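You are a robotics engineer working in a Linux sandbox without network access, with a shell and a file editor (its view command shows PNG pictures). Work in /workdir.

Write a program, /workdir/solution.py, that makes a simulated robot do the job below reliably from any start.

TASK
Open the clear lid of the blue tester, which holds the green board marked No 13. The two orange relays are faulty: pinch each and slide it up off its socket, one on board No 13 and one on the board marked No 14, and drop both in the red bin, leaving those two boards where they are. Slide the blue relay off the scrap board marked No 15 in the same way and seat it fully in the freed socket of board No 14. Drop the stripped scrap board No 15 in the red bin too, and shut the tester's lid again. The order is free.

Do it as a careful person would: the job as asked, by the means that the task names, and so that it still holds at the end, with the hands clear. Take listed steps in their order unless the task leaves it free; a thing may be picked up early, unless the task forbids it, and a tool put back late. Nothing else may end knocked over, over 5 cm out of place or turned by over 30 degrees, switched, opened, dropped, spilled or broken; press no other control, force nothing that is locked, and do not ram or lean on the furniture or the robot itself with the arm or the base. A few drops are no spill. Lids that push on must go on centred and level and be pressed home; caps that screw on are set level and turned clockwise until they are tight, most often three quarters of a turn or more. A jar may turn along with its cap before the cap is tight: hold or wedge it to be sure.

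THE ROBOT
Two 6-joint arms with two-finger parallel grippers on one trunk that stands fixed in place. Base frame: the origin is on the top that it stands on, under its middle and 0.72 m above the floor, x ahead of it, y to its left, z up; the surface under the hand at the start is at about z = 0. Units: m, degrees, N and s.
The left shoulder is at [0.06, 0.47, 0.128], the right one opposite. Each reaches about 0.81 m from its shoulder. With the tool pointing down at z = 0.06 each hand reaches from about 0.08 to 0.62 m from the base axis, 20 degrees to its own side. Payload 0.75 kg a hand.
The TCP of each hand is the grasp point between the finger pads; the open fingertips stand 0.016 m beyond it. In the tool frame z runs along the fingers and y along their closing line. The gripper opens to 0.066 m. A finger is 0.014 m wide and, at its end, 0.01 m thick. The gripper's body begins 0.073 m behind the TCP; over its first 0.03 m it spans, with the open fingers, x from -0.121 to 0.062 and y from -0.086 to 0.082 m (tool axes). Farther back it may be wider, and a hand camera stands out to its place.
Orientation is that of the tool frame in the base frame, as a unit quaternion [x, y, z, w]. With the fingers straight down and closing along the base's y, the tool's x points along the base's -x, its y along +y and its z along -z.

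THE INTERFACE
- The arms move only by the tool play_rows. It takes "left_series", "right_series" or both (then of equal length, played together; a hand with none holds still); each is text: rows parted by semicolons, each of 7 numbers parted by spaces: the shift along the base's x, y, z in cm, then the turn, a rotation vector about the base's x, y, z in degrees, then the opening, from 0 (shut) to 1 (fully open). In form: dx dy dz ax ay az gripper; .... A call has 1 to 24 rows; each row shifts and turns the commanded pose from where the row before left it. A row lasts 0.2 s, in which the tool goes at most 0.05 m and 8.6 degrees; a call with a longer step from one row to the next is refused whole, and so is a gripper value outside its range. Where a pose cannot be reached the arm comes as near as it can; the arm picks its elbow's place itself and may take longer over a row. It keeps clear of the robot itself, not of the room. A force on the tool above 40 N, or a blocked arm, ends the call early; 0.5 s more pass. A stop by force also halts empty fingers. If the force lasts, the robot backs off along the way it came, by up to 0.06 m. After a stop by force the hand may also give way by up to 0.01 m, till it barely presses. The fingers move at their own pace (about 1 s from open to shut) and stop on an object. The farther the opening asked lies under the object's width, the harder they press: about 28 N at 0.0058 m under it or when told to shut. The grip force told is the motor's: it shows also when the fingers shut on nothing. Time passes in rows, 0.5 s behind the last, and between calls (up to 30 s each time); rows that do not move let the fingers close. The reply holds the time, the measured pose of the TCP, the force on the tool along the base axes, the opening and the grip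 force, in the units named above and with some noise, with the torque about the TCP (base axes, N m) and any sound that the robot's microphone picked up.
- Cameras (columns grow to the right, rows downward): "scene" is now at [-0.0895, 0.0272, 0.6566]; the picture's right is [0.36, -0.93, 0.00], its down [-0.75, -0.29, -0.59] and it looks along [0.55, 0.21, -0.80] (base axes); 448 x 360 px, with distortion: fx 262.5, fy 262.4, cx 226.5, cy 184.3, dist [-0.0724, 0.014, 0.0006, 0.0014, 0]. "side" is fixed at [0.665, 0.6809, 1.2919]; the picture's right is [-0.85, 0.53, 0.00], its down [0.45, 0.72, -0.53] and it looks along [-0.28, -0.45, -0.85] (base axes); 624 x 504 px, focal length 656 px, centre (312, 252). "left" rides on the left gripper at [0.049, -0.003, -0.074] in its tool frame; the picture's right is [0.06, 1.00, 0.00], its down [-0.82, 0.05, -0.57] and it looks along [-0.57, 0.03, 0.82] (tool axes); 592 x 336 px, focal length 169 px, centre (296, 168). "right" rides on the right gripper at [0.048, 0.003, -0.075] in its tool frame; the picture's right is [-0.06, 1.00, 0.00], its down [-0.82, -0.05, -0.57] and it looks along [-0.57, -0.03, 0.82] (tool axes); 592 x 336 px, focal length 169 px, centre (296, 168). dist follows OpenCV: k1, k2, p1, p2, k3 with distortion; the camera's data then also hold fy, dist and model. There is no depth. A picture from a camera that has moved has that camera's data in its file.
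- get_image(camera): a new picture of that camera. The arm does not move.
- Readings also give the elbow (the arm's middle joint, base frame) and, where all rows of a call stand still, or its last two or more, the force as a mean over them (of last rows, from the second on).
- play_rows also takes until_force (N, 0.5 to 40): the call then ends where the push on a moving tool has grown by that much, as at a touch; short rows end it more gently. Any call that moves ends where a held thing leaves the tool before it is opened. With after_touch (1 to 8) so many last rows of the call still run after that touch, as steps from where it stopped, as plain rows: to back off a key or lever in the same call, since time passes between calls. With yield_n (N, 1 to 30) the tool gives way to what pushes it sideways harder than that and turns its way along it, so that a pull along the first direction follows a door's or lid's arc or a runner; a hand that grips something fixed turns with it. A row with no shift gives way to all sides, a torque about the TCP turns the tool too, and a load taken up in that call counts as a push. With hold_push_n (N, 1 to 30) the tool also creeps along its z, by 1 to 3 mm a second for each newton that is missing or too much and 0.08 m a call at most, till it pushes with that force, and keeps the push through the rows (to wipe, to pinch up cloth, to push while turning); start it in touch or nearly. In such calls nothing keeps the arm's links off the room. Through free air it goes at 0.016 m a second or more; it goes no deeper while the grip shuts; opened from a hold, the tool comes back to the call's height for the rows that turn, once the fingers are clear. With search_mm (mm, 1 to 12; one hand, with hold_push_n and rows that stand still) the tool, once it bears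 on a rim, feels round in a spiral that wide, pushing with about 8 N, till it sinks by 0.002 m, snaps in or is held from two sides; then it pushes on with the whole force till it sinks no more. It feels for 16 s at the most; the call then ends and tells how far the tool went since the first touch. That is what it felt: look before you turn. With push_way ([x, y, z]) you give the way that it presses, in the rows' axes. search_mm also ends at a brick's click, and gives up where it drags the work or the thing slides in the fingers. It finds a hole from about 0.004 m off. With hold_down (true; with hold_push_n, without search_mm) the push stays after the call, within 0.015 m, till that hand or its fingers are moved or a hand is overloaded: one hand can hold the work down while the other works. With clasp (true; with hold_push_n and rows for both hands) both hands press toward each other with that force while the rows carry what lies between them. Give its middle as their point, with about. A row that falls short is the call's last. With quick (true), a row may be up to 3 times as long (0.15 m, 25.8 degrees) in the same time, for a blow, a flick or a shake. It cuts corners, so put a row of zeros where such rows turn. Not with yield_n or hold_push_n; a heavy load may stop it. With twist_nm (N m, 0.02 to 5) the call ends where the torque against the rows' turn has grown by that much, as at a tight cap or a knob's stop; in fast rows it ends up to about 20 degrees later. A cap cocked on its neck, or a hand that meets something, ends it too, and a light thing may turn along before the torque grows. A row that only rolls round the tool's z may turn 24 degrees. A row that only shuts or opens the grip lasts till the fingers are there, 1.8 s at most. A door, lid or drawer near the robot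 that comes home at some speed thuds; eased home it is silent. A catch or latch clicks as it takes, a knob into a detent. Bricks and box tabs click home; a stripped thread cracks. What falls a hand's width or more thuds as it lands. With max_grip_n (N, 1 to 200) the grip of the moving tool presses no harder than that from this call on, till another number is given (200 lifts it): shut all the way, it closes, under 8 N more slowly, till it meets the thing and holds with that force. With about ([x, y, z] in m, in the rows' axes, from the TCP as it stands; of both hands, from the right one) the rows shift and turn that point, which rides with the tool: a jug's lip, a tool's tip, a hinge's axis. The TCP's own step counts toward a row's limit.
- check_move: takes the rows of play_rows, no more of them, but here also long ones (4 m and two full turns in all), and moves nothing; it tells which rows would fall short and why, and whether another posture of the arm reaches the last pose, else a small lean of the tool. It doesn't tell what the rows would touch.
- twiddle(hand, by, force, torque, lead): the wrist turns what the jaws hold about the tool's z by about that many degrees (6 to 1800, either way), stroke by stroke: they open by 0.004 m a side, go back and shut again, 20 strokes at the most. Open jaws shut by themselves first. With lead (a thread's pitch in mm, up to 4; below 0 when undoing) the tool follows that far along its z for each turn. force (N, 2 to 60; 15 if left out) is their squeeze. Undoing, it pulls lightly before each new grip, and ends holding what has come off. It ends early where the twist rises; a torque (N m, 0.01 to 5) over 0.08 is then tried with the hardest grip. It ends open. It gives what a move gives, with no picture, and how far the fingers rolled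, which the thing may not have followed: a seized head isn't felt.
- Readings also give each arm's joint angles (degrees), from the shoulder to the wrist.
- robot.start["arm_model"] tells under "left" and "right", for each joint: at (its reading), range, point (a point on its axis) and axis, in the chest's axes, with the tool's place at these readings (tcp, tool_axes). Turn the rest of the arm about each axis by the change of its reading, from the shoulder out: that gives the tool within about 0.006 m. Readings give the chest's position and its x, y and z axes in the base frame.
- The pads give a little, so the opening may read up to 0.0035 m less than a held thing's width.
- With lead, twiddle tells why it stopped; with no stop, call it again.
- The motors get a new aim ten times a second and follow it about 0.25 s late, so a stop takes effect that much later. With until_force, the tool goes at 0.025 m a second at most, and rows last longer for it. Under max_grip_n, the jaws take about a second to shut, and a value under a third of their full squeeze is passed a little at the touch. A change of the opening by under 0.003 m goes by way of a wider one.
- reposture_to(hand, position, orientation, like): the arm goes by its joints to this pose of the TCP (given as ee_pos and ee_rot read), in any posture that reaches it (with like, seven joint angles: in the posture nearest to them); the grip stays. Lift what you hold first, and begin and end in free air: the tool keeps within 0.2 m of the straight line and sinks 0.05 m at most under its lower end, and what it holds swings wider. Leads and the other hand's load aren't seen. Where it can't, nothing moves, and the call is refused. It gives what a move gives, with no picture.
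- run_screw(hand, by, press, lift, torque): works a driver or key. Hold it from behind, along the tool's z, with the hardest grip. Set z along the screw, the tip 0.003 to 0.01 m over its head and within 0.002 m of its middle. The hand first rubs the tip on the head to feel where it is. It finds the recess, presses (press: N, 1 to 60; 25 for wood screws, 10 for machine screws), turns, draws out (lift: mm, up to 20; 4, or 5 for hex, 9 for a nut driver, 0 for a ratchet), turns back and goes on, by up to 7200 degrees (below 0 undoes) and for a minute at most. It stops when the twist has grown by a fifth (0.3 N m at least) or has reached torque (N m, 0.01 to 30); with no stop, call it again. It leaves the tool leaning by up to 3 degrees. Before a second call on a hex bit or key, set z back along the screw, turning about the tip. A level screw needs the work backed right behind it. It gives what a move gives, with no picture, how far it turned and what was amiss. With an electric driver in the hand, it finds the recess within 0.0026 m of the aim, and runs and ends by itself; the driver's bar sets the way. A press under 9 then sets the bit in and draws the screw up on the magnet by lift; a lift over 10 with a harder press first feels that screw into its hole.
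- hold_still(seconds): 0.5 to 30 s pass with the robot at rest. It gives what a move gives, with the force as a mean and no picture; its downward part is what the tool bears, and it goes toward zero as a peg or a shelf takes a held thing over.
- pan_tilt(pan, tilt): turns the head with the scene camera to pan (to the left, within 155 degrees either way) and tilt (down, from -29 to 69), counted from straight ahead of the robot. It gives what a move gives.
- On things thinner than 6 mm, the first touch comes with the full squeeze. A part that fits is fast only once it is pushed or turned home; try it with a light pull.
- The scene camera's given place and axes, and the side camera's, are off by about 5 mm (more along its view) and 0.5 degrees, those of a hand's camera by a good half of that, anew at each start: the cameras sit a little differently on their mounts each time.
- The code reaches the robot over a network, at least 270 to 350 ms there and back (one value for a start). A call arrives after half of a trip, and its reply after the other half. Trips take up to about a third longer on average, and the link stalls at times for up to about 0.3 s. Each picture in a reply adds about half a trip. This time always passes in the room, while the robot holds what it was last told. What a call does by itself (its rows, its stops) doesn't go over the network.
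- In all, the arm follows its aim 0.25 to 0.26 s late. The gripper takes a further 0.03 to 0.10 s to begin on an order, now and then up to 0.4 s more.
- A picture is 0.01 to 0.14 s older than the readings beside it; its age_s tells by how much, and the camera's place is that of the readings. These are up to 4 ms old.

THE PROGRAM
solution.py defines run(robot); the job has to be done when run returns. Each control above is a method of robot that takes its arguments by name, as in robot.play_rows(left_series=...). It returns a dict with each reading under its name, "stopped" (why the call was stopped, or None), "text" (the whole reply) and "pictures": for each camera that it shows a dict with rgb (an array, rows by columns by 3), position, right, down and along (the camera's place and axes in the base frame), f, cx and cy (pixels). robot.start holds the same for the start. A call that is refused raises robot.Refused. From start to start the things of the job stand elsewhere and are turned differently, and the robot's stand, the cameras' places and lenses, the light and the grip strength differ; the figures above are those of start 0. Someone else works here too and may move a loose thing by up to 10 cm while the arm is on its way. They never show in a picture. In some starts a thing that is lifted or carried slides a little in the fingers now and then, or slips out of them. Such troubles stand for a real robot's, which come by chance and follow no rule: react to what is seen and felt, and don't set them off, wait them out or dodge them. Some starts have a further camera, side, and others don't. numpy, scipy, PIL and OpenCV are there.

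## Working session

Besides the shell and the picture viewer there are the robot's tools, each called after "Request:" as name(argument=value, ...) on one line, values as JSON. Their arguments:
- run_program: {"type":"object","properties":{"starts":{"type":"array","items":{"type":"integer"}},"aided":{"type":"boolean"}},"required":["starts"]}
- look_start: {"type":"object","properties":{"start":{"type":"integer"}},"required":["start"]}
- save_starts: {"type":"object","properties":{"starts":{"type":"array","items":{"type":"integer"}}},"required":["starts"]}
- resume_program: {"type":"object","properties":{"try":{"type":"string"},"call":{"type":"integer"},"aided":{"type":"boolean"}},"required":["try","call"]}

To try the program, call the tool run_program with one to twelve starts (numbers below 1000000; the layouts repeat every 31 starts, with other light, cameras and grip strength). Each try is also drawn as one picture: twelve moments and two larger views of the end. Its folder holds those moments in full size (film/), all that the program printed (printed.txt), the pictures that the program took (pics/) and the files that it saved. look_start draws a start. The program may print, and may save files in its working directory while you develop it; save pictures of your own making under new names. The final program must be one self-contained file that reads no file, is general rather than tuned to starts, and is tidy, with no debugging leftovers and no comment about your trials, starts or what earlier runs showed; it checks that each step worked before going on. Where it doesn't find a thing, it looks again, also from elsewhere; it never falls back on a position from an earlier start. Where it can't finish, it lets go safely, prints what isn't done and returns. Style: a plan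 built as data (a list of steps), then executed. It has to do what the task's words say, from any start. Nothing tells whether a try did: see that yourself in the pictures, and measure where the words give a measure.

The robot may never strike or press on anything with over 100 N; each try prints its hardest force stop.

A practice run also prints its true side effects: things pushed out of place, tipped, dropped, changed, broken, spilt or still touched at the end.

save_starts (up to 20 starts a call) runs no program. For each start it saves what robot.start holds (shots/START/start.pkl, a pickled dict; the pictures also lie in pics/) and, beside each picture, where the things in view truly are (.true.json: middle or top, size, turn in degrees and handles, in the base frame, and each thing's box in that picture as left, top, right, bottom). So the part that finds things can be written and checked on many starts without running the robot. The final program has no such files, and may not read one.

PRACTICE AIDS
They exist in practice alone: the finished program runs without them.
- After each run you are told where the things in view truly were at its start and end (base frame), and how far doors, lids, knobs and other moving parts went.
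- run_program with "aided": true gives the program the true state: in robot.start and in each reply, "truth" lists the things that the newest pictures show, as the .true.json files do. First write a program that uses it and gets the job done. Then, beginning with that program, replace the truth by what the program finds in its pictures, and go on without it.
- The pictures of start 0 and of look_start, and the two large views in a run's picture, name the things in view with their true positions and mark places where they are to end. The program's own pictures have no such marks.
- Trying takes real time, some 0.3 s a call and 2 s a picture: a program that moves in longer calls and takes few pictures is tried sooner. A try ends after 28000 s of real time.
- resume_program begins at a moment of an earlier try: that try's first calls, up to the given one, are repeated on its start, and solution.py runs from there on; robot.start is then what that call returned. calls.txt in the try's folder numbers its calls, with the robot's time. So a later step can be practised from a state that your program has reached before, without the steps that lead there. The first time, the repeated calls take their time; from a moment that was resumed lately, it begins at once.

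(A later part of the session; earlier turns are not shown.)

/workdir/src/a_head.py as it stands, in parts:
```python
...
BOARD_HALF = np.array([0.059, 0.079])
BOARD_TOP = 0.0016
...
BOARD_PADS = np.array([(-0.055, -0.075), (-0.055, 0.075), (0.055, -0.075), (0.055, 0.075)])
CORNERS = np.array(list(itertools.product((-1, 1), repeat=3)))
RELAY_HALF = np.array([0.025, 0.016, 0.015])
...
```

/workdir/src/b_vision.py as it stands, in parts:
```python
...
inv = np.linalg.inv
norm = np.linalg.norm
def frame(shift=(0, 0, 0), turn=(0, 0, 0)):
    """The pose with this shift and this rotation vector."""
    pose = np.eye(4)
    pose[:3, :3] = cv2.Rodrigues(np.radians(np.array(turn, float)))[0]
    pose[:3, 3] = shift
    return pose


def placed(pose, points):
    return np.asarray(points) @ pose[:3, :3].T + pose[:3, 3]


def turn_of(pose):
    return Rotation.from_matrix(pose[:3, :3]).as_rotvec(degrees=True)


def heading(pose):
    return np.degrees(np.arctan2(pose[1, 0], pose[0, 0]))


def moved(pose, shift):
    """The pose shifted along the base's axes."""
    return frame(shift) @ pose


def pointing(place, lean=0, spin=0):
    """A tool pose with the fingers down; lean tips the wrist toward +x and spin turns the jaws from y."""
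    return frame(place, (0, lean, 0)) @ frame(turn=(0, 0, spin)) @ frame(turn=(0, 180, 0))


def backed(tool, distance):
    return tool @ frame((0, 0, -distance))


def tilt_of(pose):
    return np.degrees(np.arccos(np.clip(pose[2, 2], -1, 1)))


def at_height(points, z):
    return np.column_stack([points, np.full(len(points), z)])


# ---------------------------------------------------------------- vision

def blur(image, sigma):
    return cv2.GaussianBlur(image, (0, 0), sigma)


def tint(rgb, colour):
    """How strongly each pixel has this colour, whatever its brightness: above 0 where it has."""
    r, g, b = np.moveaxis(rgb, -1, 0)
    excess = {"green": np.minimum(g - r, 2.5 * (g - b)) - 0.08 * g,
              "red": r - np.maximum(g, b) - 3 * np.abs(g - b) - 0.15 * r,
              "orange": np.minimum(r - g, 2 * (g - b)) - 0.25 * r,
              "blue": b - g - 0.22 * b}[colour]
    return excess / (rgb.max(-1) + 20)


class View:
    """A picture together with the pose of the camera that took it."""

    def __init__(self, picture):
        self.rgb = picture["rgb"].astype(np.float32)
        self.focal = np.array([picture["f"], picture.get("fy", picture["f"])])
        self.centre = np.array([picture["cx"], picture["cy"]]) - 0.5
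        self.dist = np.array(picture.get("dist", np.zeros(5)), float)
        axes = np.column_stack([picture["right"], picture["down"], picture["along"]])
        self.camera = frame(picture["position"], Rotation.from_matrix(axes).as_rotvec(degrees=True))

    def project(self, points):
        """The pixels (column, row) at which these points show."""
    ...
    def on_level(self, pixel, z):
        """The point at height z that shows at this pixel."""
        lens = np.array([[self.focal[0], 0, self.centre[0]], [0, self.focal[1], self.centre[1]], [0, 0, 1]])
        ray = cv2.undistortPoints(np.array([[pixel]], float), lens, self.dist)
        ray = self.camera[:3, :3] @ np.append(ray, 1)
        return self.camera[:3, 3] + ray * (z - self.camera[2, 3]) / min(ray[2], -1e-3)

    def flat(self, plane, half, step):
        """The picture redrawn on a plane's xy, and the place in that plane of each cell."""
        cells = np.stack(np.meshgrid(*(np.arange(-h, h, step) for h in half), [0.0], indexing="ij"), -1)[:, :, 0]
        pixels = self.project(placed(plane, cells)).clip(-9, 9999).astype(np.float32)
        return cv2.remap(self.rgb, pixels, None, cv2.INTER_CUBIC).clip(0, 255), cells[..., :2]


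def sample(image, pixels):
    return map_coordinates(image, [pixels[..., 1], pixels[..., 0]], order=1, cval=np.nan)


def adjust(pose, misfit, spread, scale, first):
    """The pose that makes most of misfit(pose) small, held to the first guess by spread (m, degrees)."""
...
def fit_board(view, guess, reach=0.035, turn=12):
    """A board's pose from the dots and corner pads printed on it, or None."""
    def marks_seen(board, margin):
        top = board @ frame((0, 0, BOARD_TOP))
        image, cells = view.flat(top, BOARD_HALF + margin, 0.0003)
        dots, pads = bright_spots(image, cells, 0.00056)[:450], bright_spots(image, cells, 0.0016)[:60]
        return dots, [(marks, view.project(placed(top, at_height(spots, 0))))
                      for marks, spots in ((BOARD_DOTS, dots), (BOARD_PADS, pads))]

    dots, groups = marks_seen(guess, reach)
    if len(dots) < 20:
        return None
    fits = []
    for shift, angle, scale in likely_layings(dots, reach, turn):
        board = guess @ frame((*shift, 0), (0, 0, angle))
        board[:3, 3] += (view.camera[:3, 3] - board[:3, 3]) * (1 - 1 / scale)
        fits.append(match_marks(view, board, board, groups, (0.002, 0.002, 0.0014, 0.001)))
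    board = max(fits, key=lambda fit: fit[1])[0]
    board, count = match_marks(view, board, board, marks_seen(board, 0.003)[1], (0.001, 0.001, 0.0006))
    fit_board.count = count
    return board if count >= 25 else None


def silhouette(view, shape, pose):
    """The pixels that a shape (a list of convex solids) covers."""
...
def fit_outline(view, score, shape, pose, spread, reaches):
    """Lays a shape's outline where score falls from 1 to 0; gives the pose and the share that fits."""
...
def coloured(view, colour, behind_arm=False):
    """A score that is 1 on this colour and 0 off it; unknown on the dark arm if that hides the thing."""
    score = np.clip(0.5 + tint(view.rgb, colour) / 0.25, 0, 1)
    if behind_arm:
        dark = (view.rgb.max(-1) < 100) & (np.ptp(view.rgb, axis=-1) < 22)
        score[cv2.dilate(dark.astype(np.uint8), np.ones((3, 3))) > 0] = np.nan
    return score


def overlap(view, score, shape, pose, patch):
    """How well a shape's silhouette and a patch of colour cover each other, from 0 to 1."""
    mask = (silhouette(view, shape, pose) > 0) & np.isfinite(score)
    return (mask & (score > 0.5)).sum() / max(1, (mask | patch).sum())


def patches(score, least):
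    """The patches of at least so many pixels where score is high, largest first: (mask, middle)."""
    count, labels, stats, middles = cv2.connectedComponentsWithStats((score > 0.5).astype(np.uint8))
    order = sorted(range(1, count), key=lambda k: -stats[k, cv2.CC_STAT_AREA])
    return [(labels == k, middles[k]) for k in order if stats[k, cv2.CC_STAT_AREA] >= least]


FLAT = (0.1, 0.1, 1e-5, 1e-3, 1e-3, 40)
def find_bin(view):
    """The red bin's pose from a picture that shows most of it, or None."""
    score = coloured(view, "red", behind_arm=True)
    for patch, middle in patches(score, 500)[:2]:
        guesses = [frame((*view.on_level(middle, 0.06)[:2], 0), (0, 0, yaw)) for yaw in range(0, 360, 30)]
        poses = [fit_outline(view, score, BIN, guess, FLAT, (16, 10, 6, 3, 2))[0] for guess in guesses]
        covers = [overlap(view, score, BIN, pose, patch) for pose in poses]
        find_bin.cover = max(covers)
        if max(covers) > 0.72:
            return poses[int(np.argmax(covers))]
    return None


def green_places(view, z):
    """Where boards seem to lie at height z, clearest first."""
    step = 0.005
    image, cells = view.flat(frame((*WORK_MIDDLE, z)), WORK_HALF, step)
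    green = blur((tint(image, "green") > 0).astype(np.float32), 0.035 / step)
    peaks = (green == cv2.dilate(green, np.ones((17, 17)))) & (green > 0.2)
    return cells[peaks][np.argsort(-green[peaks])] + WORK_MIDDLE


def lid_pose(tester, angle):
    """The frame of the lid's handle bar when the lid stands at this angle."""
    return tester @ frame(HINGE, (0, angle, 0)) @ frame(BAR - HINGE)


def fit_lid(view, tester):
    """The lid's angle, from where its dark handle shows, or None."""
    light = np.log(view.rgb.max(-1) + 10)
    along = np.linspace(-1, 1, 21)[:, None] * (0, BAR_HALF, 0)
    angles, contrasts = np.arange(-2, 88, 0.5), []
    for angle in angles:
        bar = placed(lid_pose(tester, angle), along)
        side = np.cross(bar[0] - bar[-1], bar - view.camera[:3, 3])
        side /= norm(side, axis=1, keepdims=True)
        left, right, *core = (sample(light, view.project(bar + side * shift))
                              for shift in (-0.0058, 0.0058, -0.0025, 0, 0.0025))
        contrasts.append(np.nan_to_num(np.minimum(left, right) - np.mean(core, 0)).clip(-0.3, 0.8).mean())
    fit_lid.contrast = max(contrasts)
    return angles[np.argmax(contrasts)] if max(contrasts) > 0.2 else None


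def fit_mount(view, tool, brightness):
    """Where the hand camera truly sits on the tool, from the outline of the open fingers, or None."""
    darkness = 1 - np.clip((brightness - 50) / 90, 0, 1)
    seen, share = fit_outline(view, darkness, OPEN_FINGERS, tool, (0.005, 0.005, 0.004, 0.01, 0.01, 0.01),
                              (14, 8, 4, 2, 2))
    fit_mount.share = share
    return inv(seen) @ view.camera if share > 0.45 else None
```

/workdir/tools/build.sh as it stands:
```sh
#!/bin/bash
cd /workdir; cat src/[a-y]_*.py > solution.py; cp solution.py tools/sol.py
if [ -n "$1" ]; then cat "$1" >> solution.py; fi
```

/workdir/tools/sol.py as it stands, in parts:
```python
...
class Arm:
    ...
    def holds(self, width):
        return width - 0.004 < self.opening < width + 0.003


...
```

View /workdir/view/a.png

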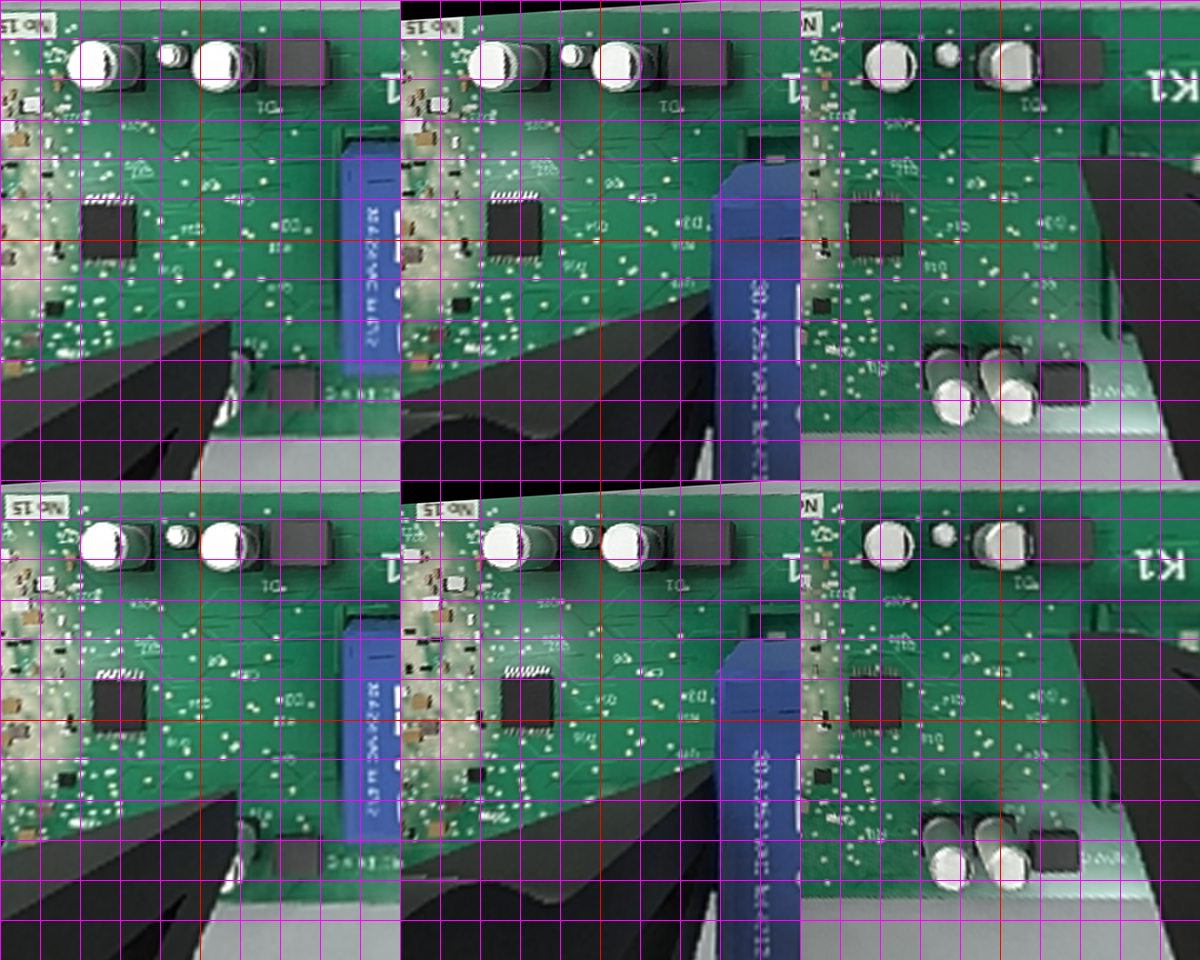

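```bash
cd /workdir; cp -r src src_v1; python3 - <<'E'
s=open('src/a_head.py').read()
s=s[:s.index("CORNERS =")]+'''CAPACITORS = [(-0.044, 0.0045, 0.022), (-0.044, -0.025, 0.022), (0.039, -0.012, 0.022)]
SOCKET_DEPTH = 0.006
CORNERS = np.array(list(itertools.product((-1, 1), repeat=3)))
RELAY_HALF = np.array([0.025, 0.016, 0.015])
RELAY_SEAT = np.array([0.002, 0.052, 0.0166])
RELAY = [CORNERS * RELAY_HALF]
RELAY_FOOT = RELAY[0][::2]
RELAY_LABEL = np.stack(np.mgrid[-42:43, -26:27, 30:31], -1)[:, :, 0] * 0.0005
BIN_HALF, BIN_RIM = np.array([0.1175, 0.075]), 0.125
BIN = [CORNERS * half + middle for half, middle in (
    ((0.1175, 0.075, 0.0325), (0, 0, 0.0325)), ((0.002, 0.075, 0.0625), (-0.1155, 0, 0.0625)),
    ((0.1175, 0.002, 0.0625), (0, -0.073, 0.0625)), ((0.1175, 0.002, 0.0625), (0, 0.073, 0.0625)))]

# The tester, in the frame of the board that it holds.
CRADLE_HEIGHT = 0.052
HINGE = np.array([0.081, 0.0, 0.012])
BAR, BAR_HALF = np.array([-0.063, 0.0, 0.080]), 0.03
LID_OPEN = 83

# The gripper, in the tool's frame.
JAW_SPAN, PAD_MIDDLE = 0.066, 0.004
OPEN_FINGERS = [np.array([(0.0091, 0.033, 0.0155), (-0.0006, 0.033, 0.0153), (-0.006, 0.033, -0.0195),
                          (0.0145, 0.0475, -0.0095)]) * (1, side, 1) for side in (-1, 1)]

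# Boxes (lowest corner, highest corner) round things, for keeping clear of them.
FINGER_BOXES = [((-0.003, 0, 0), (0.011, 0.01, 0.016)), ((-0.007, 0, -0.025), (0.018, 0.02, 0)),
                ((-0.02, 0, -0.073), (0.028, 0.042, -0.025))]
PALM_BOXES = [((-0.035, -0.086, -0.11), (0.035, 0.086, -0.073)), ((-0.121, -0.025, -0.11), (0.07, 0.025, -0.073))]
BENCH_BOX = ((-2, -2, -1), (2, 2, 0))
BOARD_BOX = ((*-BOARD_HALF, 0), (*BOARD_HALF, BOARD_TOP))
CAPACITOR_BOXES = [((-0.051, -0.032, 0), (-0.037, 0.012, 0.024)), ((0.033, -0.018, 0), (0.045, 0.008, 0.024))]
RELAY_BOX = (-RELAY_HALF, RELAY_HALF)
TESTER_BOXES = [((-0.16, -0.115, -0.052), (0.09, 0.115, 0.001)), ((-0.145, -0.107, 0), (-0.1, -0.013, 0.032))]
LID_BOXES = [((-0.024, -0.105, -0.079), (0.144, 0.105, -0.02)), ((-0.005, -0.04, -0.02), (0.005, 0.04, 0.005))]
BIN_BOX = ((*-BIN_HALF - 0.005, 0), (*BIN_HALF + 0.005, BIN_RIM + 0.012))
MARGIN = 0.012
TRAVEL_HEIGHT = 0.19

# The part of the bench within the left arm's reach, and places from which to search it.
WORK_MIDDLE, WORK_HALF = np.array([0.33, 0.25]), (0.25, 0.45)
LOOKOUTS = [(x, y) for y in (0.15, 0.3, 0.45, 0.0) for x in (0.22, 0.35)]
'''
open('src/a_head.py','w').write(s)

s=open('src/b_vision.py').read()
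s=s.replace('''def at_height(points, z):
    return np.column_stack([points, np.full(len(points), z)])
''','''def at_height(points, z):
    return np.column_stack([points, np.full(len(points), z)])


def apart(pose, other):
    """The distance and the angle between two poses."""
    return norm((pose - other)[:3, 3]), norm(turn_of(pose @ inv(other)))


def between(poses, step):
    """Poses at most a step apart on the straight way through these, without the first."""
    for here, goal in zip(poses, poses[1:]):
        shift, turn = (goal - here)[:3, 3], turn_of(goal @ inv(here))
        count = int(max(norm(shift) / step, norm(turn) / min(8, 200 * step))) + 1
        for share in np.arange(1, count + 1) / count:
            yield frame(here[:3, 3] + share * shift, share * turn) @ moved(here, -here[:3, 3])


def lattice(*boxes):
    """Points that fill these boxes."""
    sides = [[np.linspace(low, high, int((high - low) / 0.013) + 2) for low, high in zip(*box)] for box in boxes]
    return np.array([point for side in sides for point in itertools.product(*side)])


def crowding(points, blocks):
    """By how much these points fall short of the margin, summed over blocks: (pose, box)."""
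    total = 0.0
    for pose, (low, high) in blocks:
        local = placed(inv(pose), points)
        total += max(0.0, MARGIN - np.maximum(low - local, local - high).max(1).min())
    return total
''')
s=s.replace('''"orange": np.minimum(r - g, 2 * (g - b)) - 0.25 * r,''','''"orange": np.minimum(r - g, 2 * (g - b)) - 0.29 * r,''')
s=s.replace("    fit_board.count = count\n","").replace("        find_bin.cover = max(covers)\n","").replace("    fit_mount.share = share\n","").replace("    fit_lid.contrast = max(contrasts)\n","")
s=s.replace('''    """A score that is 1 on this colour and 0 off it; unknown on the dark arm if that hides the thing."""''','''    """A score that is 1 on this colour and 0 off it; unknown where the arm and its relay may hide it."""''')
s=s.replace('''        score[cv2.dilate(dark.astype(np.uint8), np.ones((3, 3))) > 0] = np.nan''','''        hidden = dark | (blur(tint(view.rgb, "orange"), 1) > 0)
        score[cv2.dilate(hidden.astype(np.uint8), np.ones((3, 3))) > 0] = np.nan''')
s=s.replace('''def fit_lid(view, tester):
    """The lid's angle, from where its dark handle shows, or None."""''','''def fit_lid(view, tester, expected):
    """The lid's angle, from where its dark handle shows (first sought near the angle expected), or None."""''')
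s=s.replace('''    return angles[np.argmax(contrasts)] if max(contrasts) > 0.2 else None
''','''    for reach in (10, 90):
        near = np.where(np.abs(angles - expected) < reach, contrasts, 0)
        if near.max() > 0.24:
            return angles[near.argmax()]
    return None
''')
s=s.replace('''def green_places(view, z):''','''def area_in_bin(view, bin_pose, colour):
    """How much of the bin's floor is covered by this colour, in square metres."""
    image, _ = view.flat(bin_pose @ frame((0, 0, 0.02)), BIN_HALF, 0.002)
    return (tint(image, colour) > 0).sum() * 0.002 ** 2


def find_relays(view, colour):
    """The poses of the relays of this colour that show whole, however they lie."""
    score = cv2.morphologyEx(coloured(view, colour), cv2.MORPH_CLOSE, np.ones((5, 5)))
    lyings = [frame(turn=(0, 0, yaw)) @ frame(turn=(0, pitch, 0)) for yaw, pitch in
              ((0, 0), (30, 0), (60, 0), (90, 0), (120, 0), (150, 0), (0, 90), (45, 90))]
    for patch, middle in patches(score, 150)[:8]:
        fits = []
        for lying in lyings:
            place = view.on_level(middle, 0.03)
            size = silhouette(view, RELAY, moved(lying, place)).sum() / patch.sum()
            place += (place - view.camera[:3, 3]) * (np.sqrt(size) - 1)
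            if -0.07 < place[2] < 0.16 and (np.abs(place[:2] - WORK_MIDDLE) < WORK_HALF).all():
                pose, _ = fit_outline(view, score, RELAY, moved(lying, place), (0.02, 0.02, 0.02, 10, 10, 15),
                                      (10, 6, 4, 2, 2))
                fits.append((overlap(view, score, RELAY, pose, patch), pose))
        cover, pose = max(fits, key=lambda fit: fit[0], default=(0, None))
        if cover > 0.78 and -0.01 < pose[2, 3] < 0.14:
            yield pose


def label_of(view, relay):
    """The white print on top of a blue relay, as it shows if the relay has this pose."""
    pixels = view.project(placed(relay, RELAY_LABEL))
    return np.nan_to_num(sample(view.rgb[..., 0], pixels, float) / (sample(view.rgb[..., 2], pixels, float) + 15))


def fit_label(view, label, guess):
    """The blue relay's pose from its print as seen before, or None."""
    def strokes(image, sigma):
        detail = blur(image, sigma) - blur(image, 3 * sigma + 2)
        return detail[::2, ::2].ravel() / (detail.std() + 1e-6)

    pose = guess
    for sigma in (4, 4, 2, 1):
        wanted = strokes(label, sigma)
        pose = adjust(pose, lambda trial: strokes(label_of(view, trial), sigma) - wanted,
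                      (0.005, 0.003, 0.005, 3, 10, 3), 1.0, guess)
    return pose if (strokes(label_of(view, pose), 1) * wanted).mean() > 0.7 else None


def green_places(view, z):''')
s=s.replace('''def sample(image, pixels):
    return map_coordinates(image, [pixels[..., 1], pixels[..., 0]], order=1, cval=np.nan)''','''def sample(image, pixels):
    return map_coordinates(image, [pixels[..., 1], pixels[..., 0]], float, order=1, cval=np.nan)''').replace(", pixels, float)",", pixels)")
open('src/b_vision.py','w').write(s)
E
cat > src/c_arm.py <<'E'


# ---------------------------------------------------------------- the arm

class Setback(Exception):
    """A step did not go as planned; it may be tried again."""


class Arm:
    """The left arm, steered in true poses despite its soft joints and its offset readings."""

    def __init__(self, robot):
        self.robot = robot
        model, chest = robot.start["arm_model"]["left"], np.array(robot.start["chest position"])
        self.real = norm(model["axis"], axis=1) > 0.5
        self.axes = np.array(model["axis"])[self.real]
        self.axes /= norm(self.axes, axis=1, keepdims=True)
        self.points = np.array(model["point"])[self.real] + chest
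        self.low, self.high = np.array(model["range"])[self.real].T
        self.home_joints = np.array(model["at"])[self.real]
        self.home = frame(model["tcp"] + chest,
                          Rotation.from_matrix(np.transpose(model["tool_axes"])).as_rotvec(degrees=True))
        # By how much each joint's command must lead it when it turns forward (row 0) or back (row 1).
        self.lead = np.array([[0.15, 0.0, 0.05, 0.15, 0.2, 0.2], [-0.15, -1.7, -0.75, -0.15, -0.2, -0.3]])
        # What the readings lack of the true pose, as last seen.
        self.tilt, self.rise = np.eye(3), 0.0
        self.jaws, self.command = 1.0, None
        self.note(robot.start)

    def note(self, reply):
        self.read = frame(reply["left_ee_pos"], Rotation.from_quat(reply["left_ee_rot"]).as_rotvec(degrees=True))
        self.angles, self.opening = list(reply["left_joint angles"]), reply["left_opening"]
        return reply

    @property
    def tool(self):
        pose = moved(self.read, (0, 0, self.rise))
        pose[:3, :3] = self.tilt @ pose[:3, :3]
        return pose

    def as_read(self, tool):
        pose = moved(tool, (0, 0, -self.rise))
        pose[:3, :3] = self.tilt.T @ pose[:3, :3]
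        return pose

    def forward(self, joints):
        """The tool's pose at these joint angles, and how it changes with each (per radian)."""
        pose, axes, points = np.eye(4), [], []
        for axis, point, change in zip(self.axes, self.points, joints - self.home_joints):
            axes.append(pose[:3, :3] @ axis)
            points.append(placed(pose, point))
            pose = pose @ frame(point, axis * change) @ frame(-point)
        pose = pose @ self.home
        return pose, np.hstack([np.cross(axes, pose[:3, 3] - np.array(points)), axes]).T

    def solve(self, goal, joints):
        """The joint angles near these that give a pose."""
        for _ in range(30):
            pose, slope = self.forward(joints)
            error = np.r_[goal[:3, 3] - pose[:3, 3], np.radians(turn_of(goal @ inv(pose)))]
            if norm(error) < 1e-5:
                return joints
            change = np.degrees(np.linalg.solve(slope.T @ slope + 1e-6 * np.eye(6), slope.T @ error))
            joints = joints + change * min(1, 15 / np.abs(change).max())
        raise Setback("a pose is out of reach")

    def route(self, tools, step):
        """The joint angles on the straight way from here through these poses."""
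        path = [self.solve(self.read, np.array(self.angles)[self.real])]
        for pose in between([self.read, *map(self.as_read, tools)], step):
            path.append(self.solve(pose, path[-1]))
        return np.array(path)

    def reaches(self, *tools):
        """Whether the arm gets through these poses within its joints' ranges and without flipping its wrist."""
        try:
            path = self.route(tools, 0.03)
        except Setback:
            return False
        return (path > self.low + 4).all() and (path < self.high - 4).all() and np.abs(np.diff(path, axis=0)).max() < 25

    def eased(self, tool):
        """The pose, with the wrist tipped toward the shoulder as far as it takes to reach it."""
        shoulder, elbow, wrist = self.points[[1, 2, 4]]
        reach = norm(elbow - shoulder) + norm(wrist - elbow) - 0.02
        axis = np.cross((0, 0, 1), shoulder - tool[:3, 3])
        for lean in range(0, 50, 2):
            tipped = frame(tool[:3, 3], lean * axis / norm(axis)) @ moved(tool, -tool[:3, 3])
            if norm(placed(self.as_read(tipped) @ inv(self.home), wrist) - shoulder) < reach:
                break
        return tipped

    def raised(self, tool, height=TRAVEL_HEIGHT):
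        return self.eased(moved(tool, (0, 0, max(0, height - tool[2, 3]))))

    def body(self, jaws):
        """Points of the gripper, in the tool's frame."""
        finger = lattice(*FINGER_BOXES) + (0, jaws * JAW_SPAN / 2, 0)
        return np.vstack([finger, finger * (1, -1, 1), lattice(*PALM_BOXES)])

    def play(self, commands, **options):
        """Sends commanded poses as rows."""
        commands = list(between([self.command, *commands], 0.045))
        for start in range(0, len(commands), 24):
            rows, last, self.command = [], self.command, None
            for command in commands[start:start + 24]:
                row = [*(100 * (command - last)[:3, 3]), *turn_of(command @ inv(last)), self.jaws]
                rows.append(" ".join(f"{value:.4f}" for value in row))
                last = command
            reply = self.note(self.robot.play_rows(left_series="; ".join(rows), **options))
            if reply["stopped"]:
                raise Setback(reply["stopped"])
            self.command = last
            if self.jaws == 0 and self.empty:
                raise Setback("the fingers are empty")

    @property
    def empty(self):
        return self.opening < 0.004

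    def anchor(self):
        """Rows are relative, so the commanded pose must be known: sets it anew if it isn't."""
        if self.command is None:
            self.command = here = self.read
            self.note(self.robot.reposture_to(hand="left", position=here[:3, 3].tolist(), like=self.angles,
                                              orientation=Rotation.from_matrix(here[:3, :3]).as_quat().tolist()))

    def glide(self, *tools, step=0.03, free=True):
        """Moves straight through these poses. Free of contact, it learns the leads from where it ends."""
        self.anchor()
        path = self.route(tools, step)
        ways = np.clip(np.diff(path, axis=0) / 0.03, -1, 1)
        middle, half = self.lead.mean(0), (self.lead[0] - self.lead[1]) / 2
        aims = [path[0] + ways[0] * half, *(path[1:] + ways * half), *[path[-1] + ways[-1] * half] * 2, path[-1]]
        self.play([self.forward(aim + middle)[0] for aim in aims])
        if free:
            short = np.clip(path[-1] - self.solve(self.read, path[-1]), -1, 1)
            self.lead += 0.6 * short * [ways[-1] == 1, ways[-1] == -1]
            self.lead = np.array([self.lead.max(0).clip(-0.8, 0.8), self.lead.min(0).clip(-3.5, 0.3)])

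    def settle(self, tool, within=0.0015, step=0.01):
        """Goes to a pose and corrects until the readings agree with it."""
        for _ in range(4):
            self.glide(tool, step=step)
            distance, angle = apart(self.tool, tool)
            if distance < within and angle < 1:
                return

    def travel(self, tool, height=TRAVEL_HEIGHT):
        """Goes up, across above everything and down to a pose."""
        self.glide(self.raised(self.tool, height), self.raised(tool, height), self.eased(tool))

    def grip(self, jaws, force=200):
        self.anchor()
        self.jaws = jaws
        self.play([self.command] * 2, max_grip_n=force)
E
cat > src/d_job.py <<'E'


# ---------------------------------------------------------------- what is known of the bench

HALF_TURN = frame(turn=(0, 0, 180))


def tipped_grips(thing, grips, spin):
    """Grips in a thing's frame, each also leaned and turned half round; upright ones near this spin first."""
    wanted = pointing((0, 0, 0), spin=spin)[:3, 0]
    found = []
    for (rank, grip), lean, twin in itertools.product(enumerate(grips), (0, -15, 15, -30, 30, -42), (0, 180)):
        grip = grip @ frame(turn=(0, 0, twin)) @ frame(turn=(0, lean, 0)) @ frame((-PAD_MIDDLE, 0, 0))
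        found.append((20 * rank + abs(lean) - 40 * ((thing @ grip)[:3, 0] @ wanted), grip))
    return [grip for _, grip in sorted(found, key=lambda item: item[0])]


def relay_grips(relay, axes=(1, 2, 0)):
    """Grips from above on a relay that close along those of these axes that lie nearly level."""
    grips = []
    for closing in relay[:3, list(axes)].T:
        if abs(closing[2]) < 0.5:
            across = np.cross(closing, (0, 0, -1)) / np.hypot(*closing[:2])
            grip = relay.copy()
            grip[:3, :3] = np.column_stack([across, closing, np.cross(across, closing)])
            grips.append(backed(inv(relay) @ grip, np.abs(grip[:3, 2] @ relay[:3, :3]) @ RELAY_HALF - 0.005))
    return tipped_grips(relay, grips, 0)


def bar_grip(tester, angle):
    place = placed(inv(tester) @ lid_pose(tester, angle), (0, 0, 0))
    return backed(tester @ pointing(place, lean=-15 + 22 * angle / LID_OPEN, spin=90), 0.004)


class Bench:
    """Where things are, and the ways of finding that out."""

    def __init__(self, robot):
        self.robot, self.arm = robot, Arm(robot)
        self.told_mount = inv(self.arm.read) @ View(robot.start["pictures"]["left"]).camera
        self.mount = self.told_mount
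        self.boards, self.lid = {}, 0.0
        self.sockets = {13: "orange", 14: "orange", 15: "blue"}
        self.bin, self.bin_from_head = None, None
        self.label = None

    def seat(self, number):
        return self.boards[number] @ frame(RELAY_SEAT)

    def blocks(self):
        """All that the hand must keep clear of."""
        blocks = [(np.eye(4), BENCH_BOX), (self.bin, BIN_BOX)]
        blocks += itertools.product(self.boards.values(), [BOARD_BOX, *CAPACITOR_BOXES])
        blocks += [(self.seat(number), RELAY_BOX) for number in self.sockets]
        blocks += [(self.boards[13], box) for box in TESTER_BOXES]
        return blocks + [(lid_pose(self.boards[13], self.lid), box) for box in LID_BOXES]

    def in_bin(self, pose):
        place = placed(inv(self.bin), pose[:3, 3])
        return (np.abs(place) < (*BIN_HALF, 0.09)).all()

    def hand_view(self):
        view = View(self.robot.get_image(camera="left")["pictures"]["left"])
        self.arm.read = view.camera @ inv(self.told_mount)
        view.camera = self.arm.tool @ self.mount
        return view

    def head_view(self):
        return View(self.robot.get_image(camera="scene")["pictures"]["scene"])

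    def look_around(self, likely):
        """Views of the hand camera: from above the places that likely(head's view) gives, then all over."""
        self.arm.glide(self.arm.raised(self.arm.tool))
        for x, y in [*likely(self.head_view()), *LOOKOUTS]:
            self.arm.travel(pointing((np.clip(x + 0.01, 0.18, 0.36), y, 0.21)))
            yield self.hand_view()

    def note_board(self, number, view, pose):
        """Notes a board's pose. Those that stay put lie level, so they also correct the arm's readings."""
        if number != 15:
            tcp = self.arm.tool[:3, 3]
            fix = frame(tcp, np.degrees(np.cross(pose[:3, 2], (0, 0, 1)))) @ frame(-tcp)
            rise = (CRADLE_HEIGHT if number == 13 else 0) - (fix @ pose)[2, 3]
            self.arm.tilt, self.arm.rise = fix[:3, :3] @ self.arm.tilt, self.arm.rise + rise
            view.camera, pose = (moved(fix, (0, 0, rise)) @ seen for seen in (view.camera, pose))
        self.boards[number] = pose

    def socket_holds(self, view, board):
        """The colour of the relay in a board's socket, or None."""
        top = view.project(placed(board @ frame(RELAY_SEAT), RELAY_LABEL))
        for colour in ("orange", "blue"):
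            if (sample(coloured(view, colour), top) > 0.5).mean() > 0.4:
                return colour
        return None

    def identify(self, view, pose, sought):
        """A board's number: by its place if it was seen there, else by the tester and by its relay."""
        for number, known in self.boards.items():
            if np.less(apart(pose, known), (0.03, 12)).all():
                return number
        if sought in self.boards:
            return sought
        if pose[2, 3] > CRADLE_HEIGHT / 2:
            return 13
        return {"orange": 14, "blue": 15}.get(self.socket_holds(view, pose))

    def search(self, number):
        """Looks for a board anew."""
        def likely(view):
            others = [pose[:2, 3] for other, pose in self.boards.items() if other != number]
            return [place for place in green_places(view, 0.02) if all(norm(place - other) > 0.06 for other in others)]

        for view in self.look_around(likely):
            for z in (0, CRADLE_HEIGHT):
                for place in green_places(view, z):
                    if norm(place - self.arm.tool[:2, 3]) < 0.12:
                        pose = fit_board(view, frame((*place, z)), reach=0.045, turn=180)
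                        found = None if pose is None else self.identify(view, pose, number)
                        if found:
                            self.note_board(found, view, pose)
                        if found == number:
                            return
        raise Setback(f"board No {number} was not found")

    def sight(self, number):
        """Measures a board from where the hand is; gives the view."""
        view = self.hand_view()
        pose = fit_board(view, self.boards[number])
        if pose is None:
            self.search(number)
            raise Setback(f"board No {number} did not show where it was last seen")
        self.note_board(number, view, pose)
        return view

    def see_lid(self):
        """Measures the lid's angle, and leaves the hand before its handle."""
        for _ in range(3):
            self.arm.travel(backed(bar_grip(self.boards[13], self.lid), 0.06))
            angle, expected = fit_lid(self.sight(13), self.boards[13], self.lid), self.lid
            if angle is not None:
                self.lid = angle
                if abs(angle - expected) < 10:
                    return
            self.arm.glide(self.above_lid())
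            angle = fit_lid(self.sight(13), self.boards[13], self.lid)
            self.lid = self.lid if angle is None else angle
        raise Setback("the lid's handle was not found")

    def above_lid(self):
        return pointing(placed(self.boards[13], (-0.03, 0, 0.235)), spin=90)

    def watch_bin(self):
        """Follows the bin with the head camera; tells whether it has moved."""
        view = self.head_view()
        if self.bin is not None:
            pose, share = fit_outline(view, coloured(view, "red", behind_arm=True), BIN, self.bin_from_head,
                                      FLAT, (3, 2))
            if share > 0.4 and apart(pose, self.bin_from_head)[0] < 0.008:
                return False
        pose = find_bin(view)
        for pan in (0, -25, 20):
            if pose is None:
                self.arm.travel(pointing((0.22, 0.3, 0.3)))
                self.robot.pan_tilt(pan=pan, tilt=55)
                pose = find_bin(self.head_view())
        if pose is None:
            raise Setback("the red bin was not found")
        self.bin = pose if self.bin is None else self.bin @ inv(self.bin_from_head) @ pose
        self.bin_from_head = pose
        return True

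    def along_bin(self, place):
        """A pose in the bin's frame, turned so that its x points away from the robot."""
        return self.bin @ (np.eye(4) if self.bin[0, 0] > 0 else HALF_TURN) @ frame(place)

    def see_bin(self, colour):
        """Measures the bin with the hand camera above it; gives the area of this colour inside."""
        view = self.hand_view()
        pose, share = fit_outline(view, coloured(view, "red", behind_arm=True), BIN, self.bin,
                                  (0.02, 0.02, 0.003, 0.7, 0.7, 4), (24, 14, 8, 4, 2))
        if share > 0.5:
            self.bin = frame((*pose[:2, 3], 0), (0, 0, heading(pose)))
        return area_in_bin(view, self.bin, colour)

    def find_stray(self, colour):
        """The pose of a relay that lies neither in the bin nor in its socket, or None."""
        def astray(pose, reach):
            return not self.in_bin(pose) and all(apart(pose, self.seat(number))[0] > reach for number in self.sockets)

        def likely(view):
            here = self.arm.tool[:2, 3]
            places = [view.on_level(middle, 0.04) for _, middle in patches(coloured(view, colour), 25)]
            places = [place[:2] for place in places if norm(place[:2] - here) < 0.35 and astray(frame(place), 0.04)]
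            return [here, *sorted(places, key=lambda place: norm(place - here))[:3]]

        for view in self.look_around(likely):
            for pose in find_relays(view, colour):
                if astray(pose, 0.025):
                    return pose
        return None

    def blue_relay(self, view, guess):
        """The blue relay's exact pose if it shows its label about there, or None."""
        outlined, _ = fit_outline(view, coloured(view, "blue"), RELAY, guess,
                                  (0.008, 0.003, 0.008, 2, 5, 2), (16, 10, 5, 2.5))
        for start, twin in itertools.product((guess, outlined), (np.eye(4), HALF_TURN)):
            pose = fit_label(view, self.label, start @ twin)
            if pose is not None:
                return pose @ twin
        return None


# ---------------------------------------------------------------- the steps

class Job(Bench):
    """Each step goes on from whatever state it finds, so it can be run again after a setback."""

    def __init__(self, robot):
        super().__init__(robot)
        # The carried thing's pose in the tool's frame, and its box.
        self.hold, self.load = None, None
        self.binned = 0.0

    # ---- handling

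    def pick(self, pose, grips, jaws, locate, box):
        """Grips a thing by the clearest of these grips; locate(last pose) measures it on the way."""
        arm, blocks, body = self.arm, self.blocks(), self.arm.body(jaws)
        sweep = np.vstack([body, body - (0, 0, 0.03), body - (0, 0, 0.06)])
        grips = sorted(grips, key=lambda grip: round(crowding(placed(pose @ grip, sweep), blocks) / 0.005))
        grip = next((grip for grip in grips[:16] if arm.reaches(arm.raised(arm.tool), arm.raised(pose @ grip),
                                                                backed(pose @ grip, 0.06), pose @ grip)), None)
        if grip is None:
            raise Setback("no grip is within reach")
        arm.travel(backed(pose @ grip, 0.06))
        arm.grip(jaws)
        for distance in (0.025, 0):
            pose, last = locate(pose), pose
            if not np.less(apart(pose, last), (0.025, 25)).all():
                raise Setback("the thing lies elsewhere than it did")
            arm.settle(backed(pose @ grip, distance), within=0.003 if distance else 0.0015)
        arm.grip(0.0)
        self.hold, self.load = inv(arm.tool) @ pose, box
        start = arm.tool
        for height in (0.004, 0.009, 0.018):
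            arm.glide(moved(start, (0, 0, height)), step=0.003)

    def carry(self, goal):
        """Takes the carried thing to a pose of the tool, no higher than it takes to pass all clear."""
        arm, blocks = self.arm, self.blocks()
        body = np.vstack([arm.body(arm.opening / JAW_SPAN), placed(self.hold, lattice(self.load))])
        for height in np.arange(arm.tool[2, 3], TRAVEL_HEIGHT + 0.05, 0.01):
            way = between([arm.raised(arm.tool, height), arm.raised(goal, height)], 0.02)
            if not any(crowding(placed(tool, body), blocks) for tool in way):
                return arm.travel(goal, height)
        return arm.travel(goal)

    def carry_over_bin(self, aim):
        self.watch_bin()
        for _ in range(3):
            self.carry(aim())
            if not self.watch_bin():
                return
        raise Setback("the red bin does not stay put")

    def let_go(self, room=0.016):
        self.hold = None
        self.arm.grip(min(1.0, (self.arm.opening + room) / JAW_SPAN))

    def regroup(self):
        """Gets clear after a setback, keeping hold of what is still carried."""
        if self.hold is None or self.arm.empty:
            self.let_go(0.024)
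        self.arm.glide(self.arm.eased(backed(self.arm.tool, 0.06 if self.hold is None else 0.02)),
                       step=0.015, free=False)

    # ---- relays

    def pull_relay(self, number):
        """Pinches a board's relay and slides it up off its socket."""
        colour = self.sockets[number]

        def locate(_):
            view = self.sight(number)
            if self.socket_holds(view, self.boards[number]) != colour:
                del self.sockets[number]
                raise Setback(f"no {colour} relay shows on board No {number}")
            if colour == "blue":
                self.label = label_of(view, self.seat(number))
            return self.seat(number)

        try:
            self.pick(self.seat(number), relay_grips(self.seat(number), axes=[1]), 0.85, locate, RELAY_BOX)
        finally:
            if self.arm.jaws == 0:
                del self.sockets[number]
        self.sight(number)
        if (inv(self.seat(number)) @ self.arm.tool @ self.hold)[2, 3] < SOCKET_DEPTH:
            self.arm.glide(moved(self.arm.tool, (0, 0, -0.018)), step=0.003, free=False)
            self.let_go()
            raise Setback(f"board No {number} came up with its relay")

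    def pick_stray(self, relay, colour):
        """Picks up a relay that lies loose at about this pose."""
        def locate(last):
            view = self.hand_view()
            return fit_outline(view, coloured(view, colour), RELAY, last, (0.01, 0.01, 0.01, 4, 4, 4),
                               (16, 10, 5, 2.5, 2))[0]

        self.arm.travel(pointing(relay[:3, 3] + (0, 0, 0.09), lean=-25))
        view = self.hand_view()
        relay = min(find_relays(view, colour), key=lambda pose: apart(pose, relay)[0], default=relay)
        self.pick(relay, relay_grips(relay), 1.0, locate, RELAY_BOX)

    # ---- steps

    def survey(self):
        self.arm.grip(1.0)
        for number in (14, 15, 13):
            if number not in self.boards:
                self.search(number)
        view = self.hand_view()
        brightness = np.maximum(view.rgb, self.robot.start["pictures"]["left"]["rgb"]).max(-1)
        mount = fit_mount(view, self.arm.tool, brightness)
        if mount is None:
            raise Setback("the fingers were not made out")
        self.mount = mount
        self.watch_bin()

    def swing_lid(self, goal):
        arm = self.arm
        arm.travel(self.above_lid())
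        arm.grip(0.36)
        self.see_lid()
        tester = self.boards[13]
        arm.settle(bar_grip(tester, self.lid), within=0.002)
        arm.grip(0.0, force=15)
        end = goal if goal else -1.5
        arm.glide(*(bar_grip(tester, angle) for angle in np.linspace(self.lid, end + np.sign(self.lid - end) * 6, 24)))
        arm.glide(bar_grip(tester, end), step=0.002, free=False)
        arm.grip(0.36)
        self.lid = goal
        arm.glide(arm.eased(backed(bar_grip(tester, goal), 0.06)), step=0.015)
        self.see_lid()
        arm.glide(self.above_lid())
        if abs(self.lid - goal) > (5 if goal else 1.5):
            raise Setback(f"the lid stands at {self.lid:.0f} degrees")

    def scrap_relay(self, number):
        arm, spot = self.arm, 0.015 if self.binned else -0.05

        def over(x, z):
            return self.along_bin((x, 0, 0)) @ pointing((0, 0, z))

        if number in self.sockets:
            if number == 13 and self.lid < LID_OPEN - 10:
                raise Setback("the lid is not open")
            self.pull_relay(number)
        elif self.hold is None:
            stray = self.find_stray("orange")
            if stray is not None:
                self.pick_stray(stray, "orange")
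        if self.hold is not None:
            self.carry_over_bin(lambda: over(spot, TRAVEL_HEIGHT))
            self.see_bin("orange")
            arm.glide(arm.eased(over(spot, 0.11)), step=0.02)
            self.let_go(0.012)
        arm.travel(over(0.01, TRAVEL_HEIGHT + 0.02))
        area = self.see_bin("orange")
        if area < self.binned + 0.0005:
            raise Setback("the relay does not show in the bin")
        self.binned = area

    def is_seated(self, number):
        """Whether the blue relay sits fully in a board's socket."""
        self.sockets.pop(number, None)
        self.arm.travel(self.seat(number) @ pointing((0, 0, 0.06)), height=0.08 if self.arm.tool[2, 3] < 0.08 else TRAVEL_HEIGHT)
        relay = self.blue_relay(self.sight(number), self.seat(number))
        if relay is not None and np.abs(self.foot(number, relay)).max() < 0.0025:
            self.sockets[number] = "blue"
        return number in self.sockets

    def foot(self, number, relay):
        """By how much each corner of a relay's foot is off its place in a board's socket."""
        return placed(inv(self.seat(number)) @ relay, RELAY_FOOT) - RELAY_FOOT

    def move_relay(self, source, target):
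        arm = self.arm
        if self.sockets.get(target) == "orange":
            raise Setback(f"the socket of board No {target} is not free")
        if source in self.sockets:
            self.pull_relay(source)
        elif self.hold is None:
            if self.is_seated(target):
                return
            stray = self.find_stray("blue")
            if stray is None:
                raise Setback("the blue relay was not found")
            self.pick_stray(stray, "blue")

        def over(gap):
            return self.seat(target) @ frame((0, 0, gap)) @ inv(self.hold)

        self.carry(over(0.018))
        for _ in range(30):
            relay = self.blue_relay(self.sight(target), arm.tool @ self.hold)
            if relay is None:
                raise Setback("the blue relay's label does not show")
            self.hold = inv(arm.tool) @ relay
            foot = self.foot(target, relay)
            off, high = np.abs(foot[:, :2]).max(), foot[:, 2].max()
            if off < 0.0025 and high < SOCKET_DEPTH - 0.0012:
                break
            lined_up = off < 0.0008 and high < SOCKET_DEPTH + 0.004
            arm.glide(over(0.003 if lined_up else 0.0083), step=0.003, free=not lined_up)
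        else:
            raise Setback("the blue relay does not go into the socket")
        arm.glide(over(-0.003), step=0.002, free=False)
        arm.glide(arm.tool, free=False)
        self.let_go(0.02)
        arm.glide(backed(arm.tool, 0.03), step=0.008)
        if not self.is_seated(target):
            raise Setback("the blue relay is not seated")

    def scrap_board(self, number):
        arm = self.arm
        if number in self.sockets:
            raise Setback(f"board No {number} is not stripped")

        def locate(_):
            self.sight(number)
            return self.boards[number]

        def over(z):
            return self.along_bin((-0.01, 0, z)) @ frame(turn=(0, 0, turn)) @ inv(self.hold)

        if self.hold is None:
            self.search(number)
            board = self.boards[number]
            if self.in_bin(board):
                return
            grips = tipped_grips(board, [pointing(place, spin=90) for place in CAPACITORS], 90)
            self.pick(board, grips, 0.55, locate, BOARD_BOX)
        turn = -90 if (inv(self.hold)[:3, 0] @ (0, 1, 0)) < 0 else 90
        self.carry_over_bin(lambda: over(0.17))
        board = fit_board(self.hand_view(), arm.tool @ self.hold)
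        if board is not None:
            self.hold = inv(arm.tool) @ board
        arm.settle(arm.eased(over(0.15)), within=0.003, step=0.02)
        arm.glide(arm.eased(over(0.09)), step=0.01)
        self.let_go(0.008)
        arm.travel(self.along_bin((0.01, 0, 0)) @ pointing((0, 0, TRAVEL_HEIGHT + 0.02)))
        if self.see_bin("green") < 0.008:
            raise Setback(f"board No {number} does not show in the bin")

    def withdraw(self):
        self.arm.travel(pointing((0.22, 0.3, 0.3)))


PLAN = [
    ("find the boards and the bin", Job.survey, ()),
    ("open the tester's lid", Job.swing_lid, (LID_OPEN,)),
    ("drop the relay of board No 13 in the bin", Job.scrap_relay, (13,)),
    ("shut the tester's lid", Job.swing_lid, (0,)),
    ("drop the relay of board No 14 in the bin", Job.scrap_relay, (14,)),
    ("seat the blue relay on board No 14", Job.move_relay, (15, 14)),
    ("drop board No 15 in the bin", Job.scrap_board, (15,)),
    ("see that the blue relay is still seated", Job.move_relay, (15, 14)),
    ("take the hand clear", Job.withdraw, ()),
]
TRIES = 6


def run(robot):
    job = Job(robot)
    for name, step, arguments in PLAN:
        print(name)
        for attempt in range(TRIES):
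            try:
                if attempt:
                    job.regroup()
                step(job, *arguments)
                break
            except (Setback, robot.Refused) as setback:
                print(f"  setback: {setback}")
        else:
            print(f"NOT DONE: {name}")
            return
E
cat > src/z_dev.py <<'E'


import builtins
np.set_printoptions(precision=1, suppress=True, linewidth=200)
_F=open('trace.txt','w')
class LOG: time=0; n=0; count=0; share=0
def T(*a): builtins.print(f"#{LOG.n} t{LOG.time:.0f}",*a,file=_F,flush=True)
def print(*a):
    T('==',*a)
    if 'setback' in a[0] or 'NOT' in a[0].upper(): builtins.print(f"#{LOG.n}",*a)
def P(p): return 'None' if p is None else f"{p[:3,3]*1000}{turn_of(p)}"
def D(p,q): return 'None' if p is None else f"{(p-q)[:3,3]*1000}{turn_of(p@inv(q))}"
def wrap(owner,name,after):
    f=owner[name] if isinstance(owner,dict) else getattr(owner,name)
    def g(*a,**k):
        r=f(*a,**k); after(r,*a,**k); return r
    owner.__setitem__(name,g) if isinstance(owner,dict) else setattr(owner,name,g)
G=globals()
wrap(Arm,'glide',lambda r,s,*t,**k:T(' to',t[-1][:3,3]*1000,'lean %.0f'%(180-tilt_of(t[-1])),'err',D(s.tool,t[-1]),'op %.1f'%(s.opening*1000)))
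wrap(G,'match_marks',lambda r,*a:setattr(LOG,'count',r[1]))
wrap(G,'fit_outline',lambda r,*a:setattr(LOG,'share',r[1]))
wrap(G,'fit_board',lambda r,v,g,**k:T('    board',LOG.count,D(r,g) if not k else P(r)))
wrap(G,'fit_lid',lambda r,*a:T('    lid',r))
wrap(G,'fit_mount',lambda r,*a:T('    mount',P(r),LOG.share))
wrap(G,'fit_label',lambda r,v,l,g:T('    label',D(r,g)))
wrap(Bench,'watch_bin',lambda r,s:T('    watch_bin',r,'%.2f'%LOG.share,P(s.bin)))
wrap(Bench,'see_bin',lambda r,s,c:T('    see_bin','%.4f %.2f'%(r,LOG.share),P(s.bin)))
wrap(Bench,'find_stray',lambda r,s,c:T('    stray',P(r)))
wrap(Job,'foot',lambda r,*a:T('    foot',r.mean(0)*1000,'off %.1f high %.1f'%(np.abs(r[:,:2]).max()*1000,r[:,2].max()*1000)))
class Proxy:
    def __init__(s, robot): s.r=robot; s.start=robot.start; s.Refused=robot.Refused
    def __getattr__(s, name):
        def call(**kw):
            r=getattr(s.r,name)(**kw); LOG.n+=1; LOG.time=r.get('time',LOG.time)
            extra=[l for l in r['text'].split('\n') if not l.startswith(('left_','right_','chest','head','time','left joints'))]
            if name!='get_image' and extra: T("TEXT",extra)
            if name=='get_image' and r.get('truth'): T('      truth',' '.join(f"{t['name'][:5]}{t['centre']}{t.get('yaw',t.get('now'))}/{t.get('tilt','')}" for t in r['truth'] if t['name'] in('relay','circuit board') and t['centre'][1]>-0.18))
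            return r
        return call
_run=run
def run(robot): _run(Proxy(robot))
E
tools/build.sh src/z_dev.py; python3 -c "import sys; sys.path.insert(0,'tools'); import sol"
```

```text
(no output)
```

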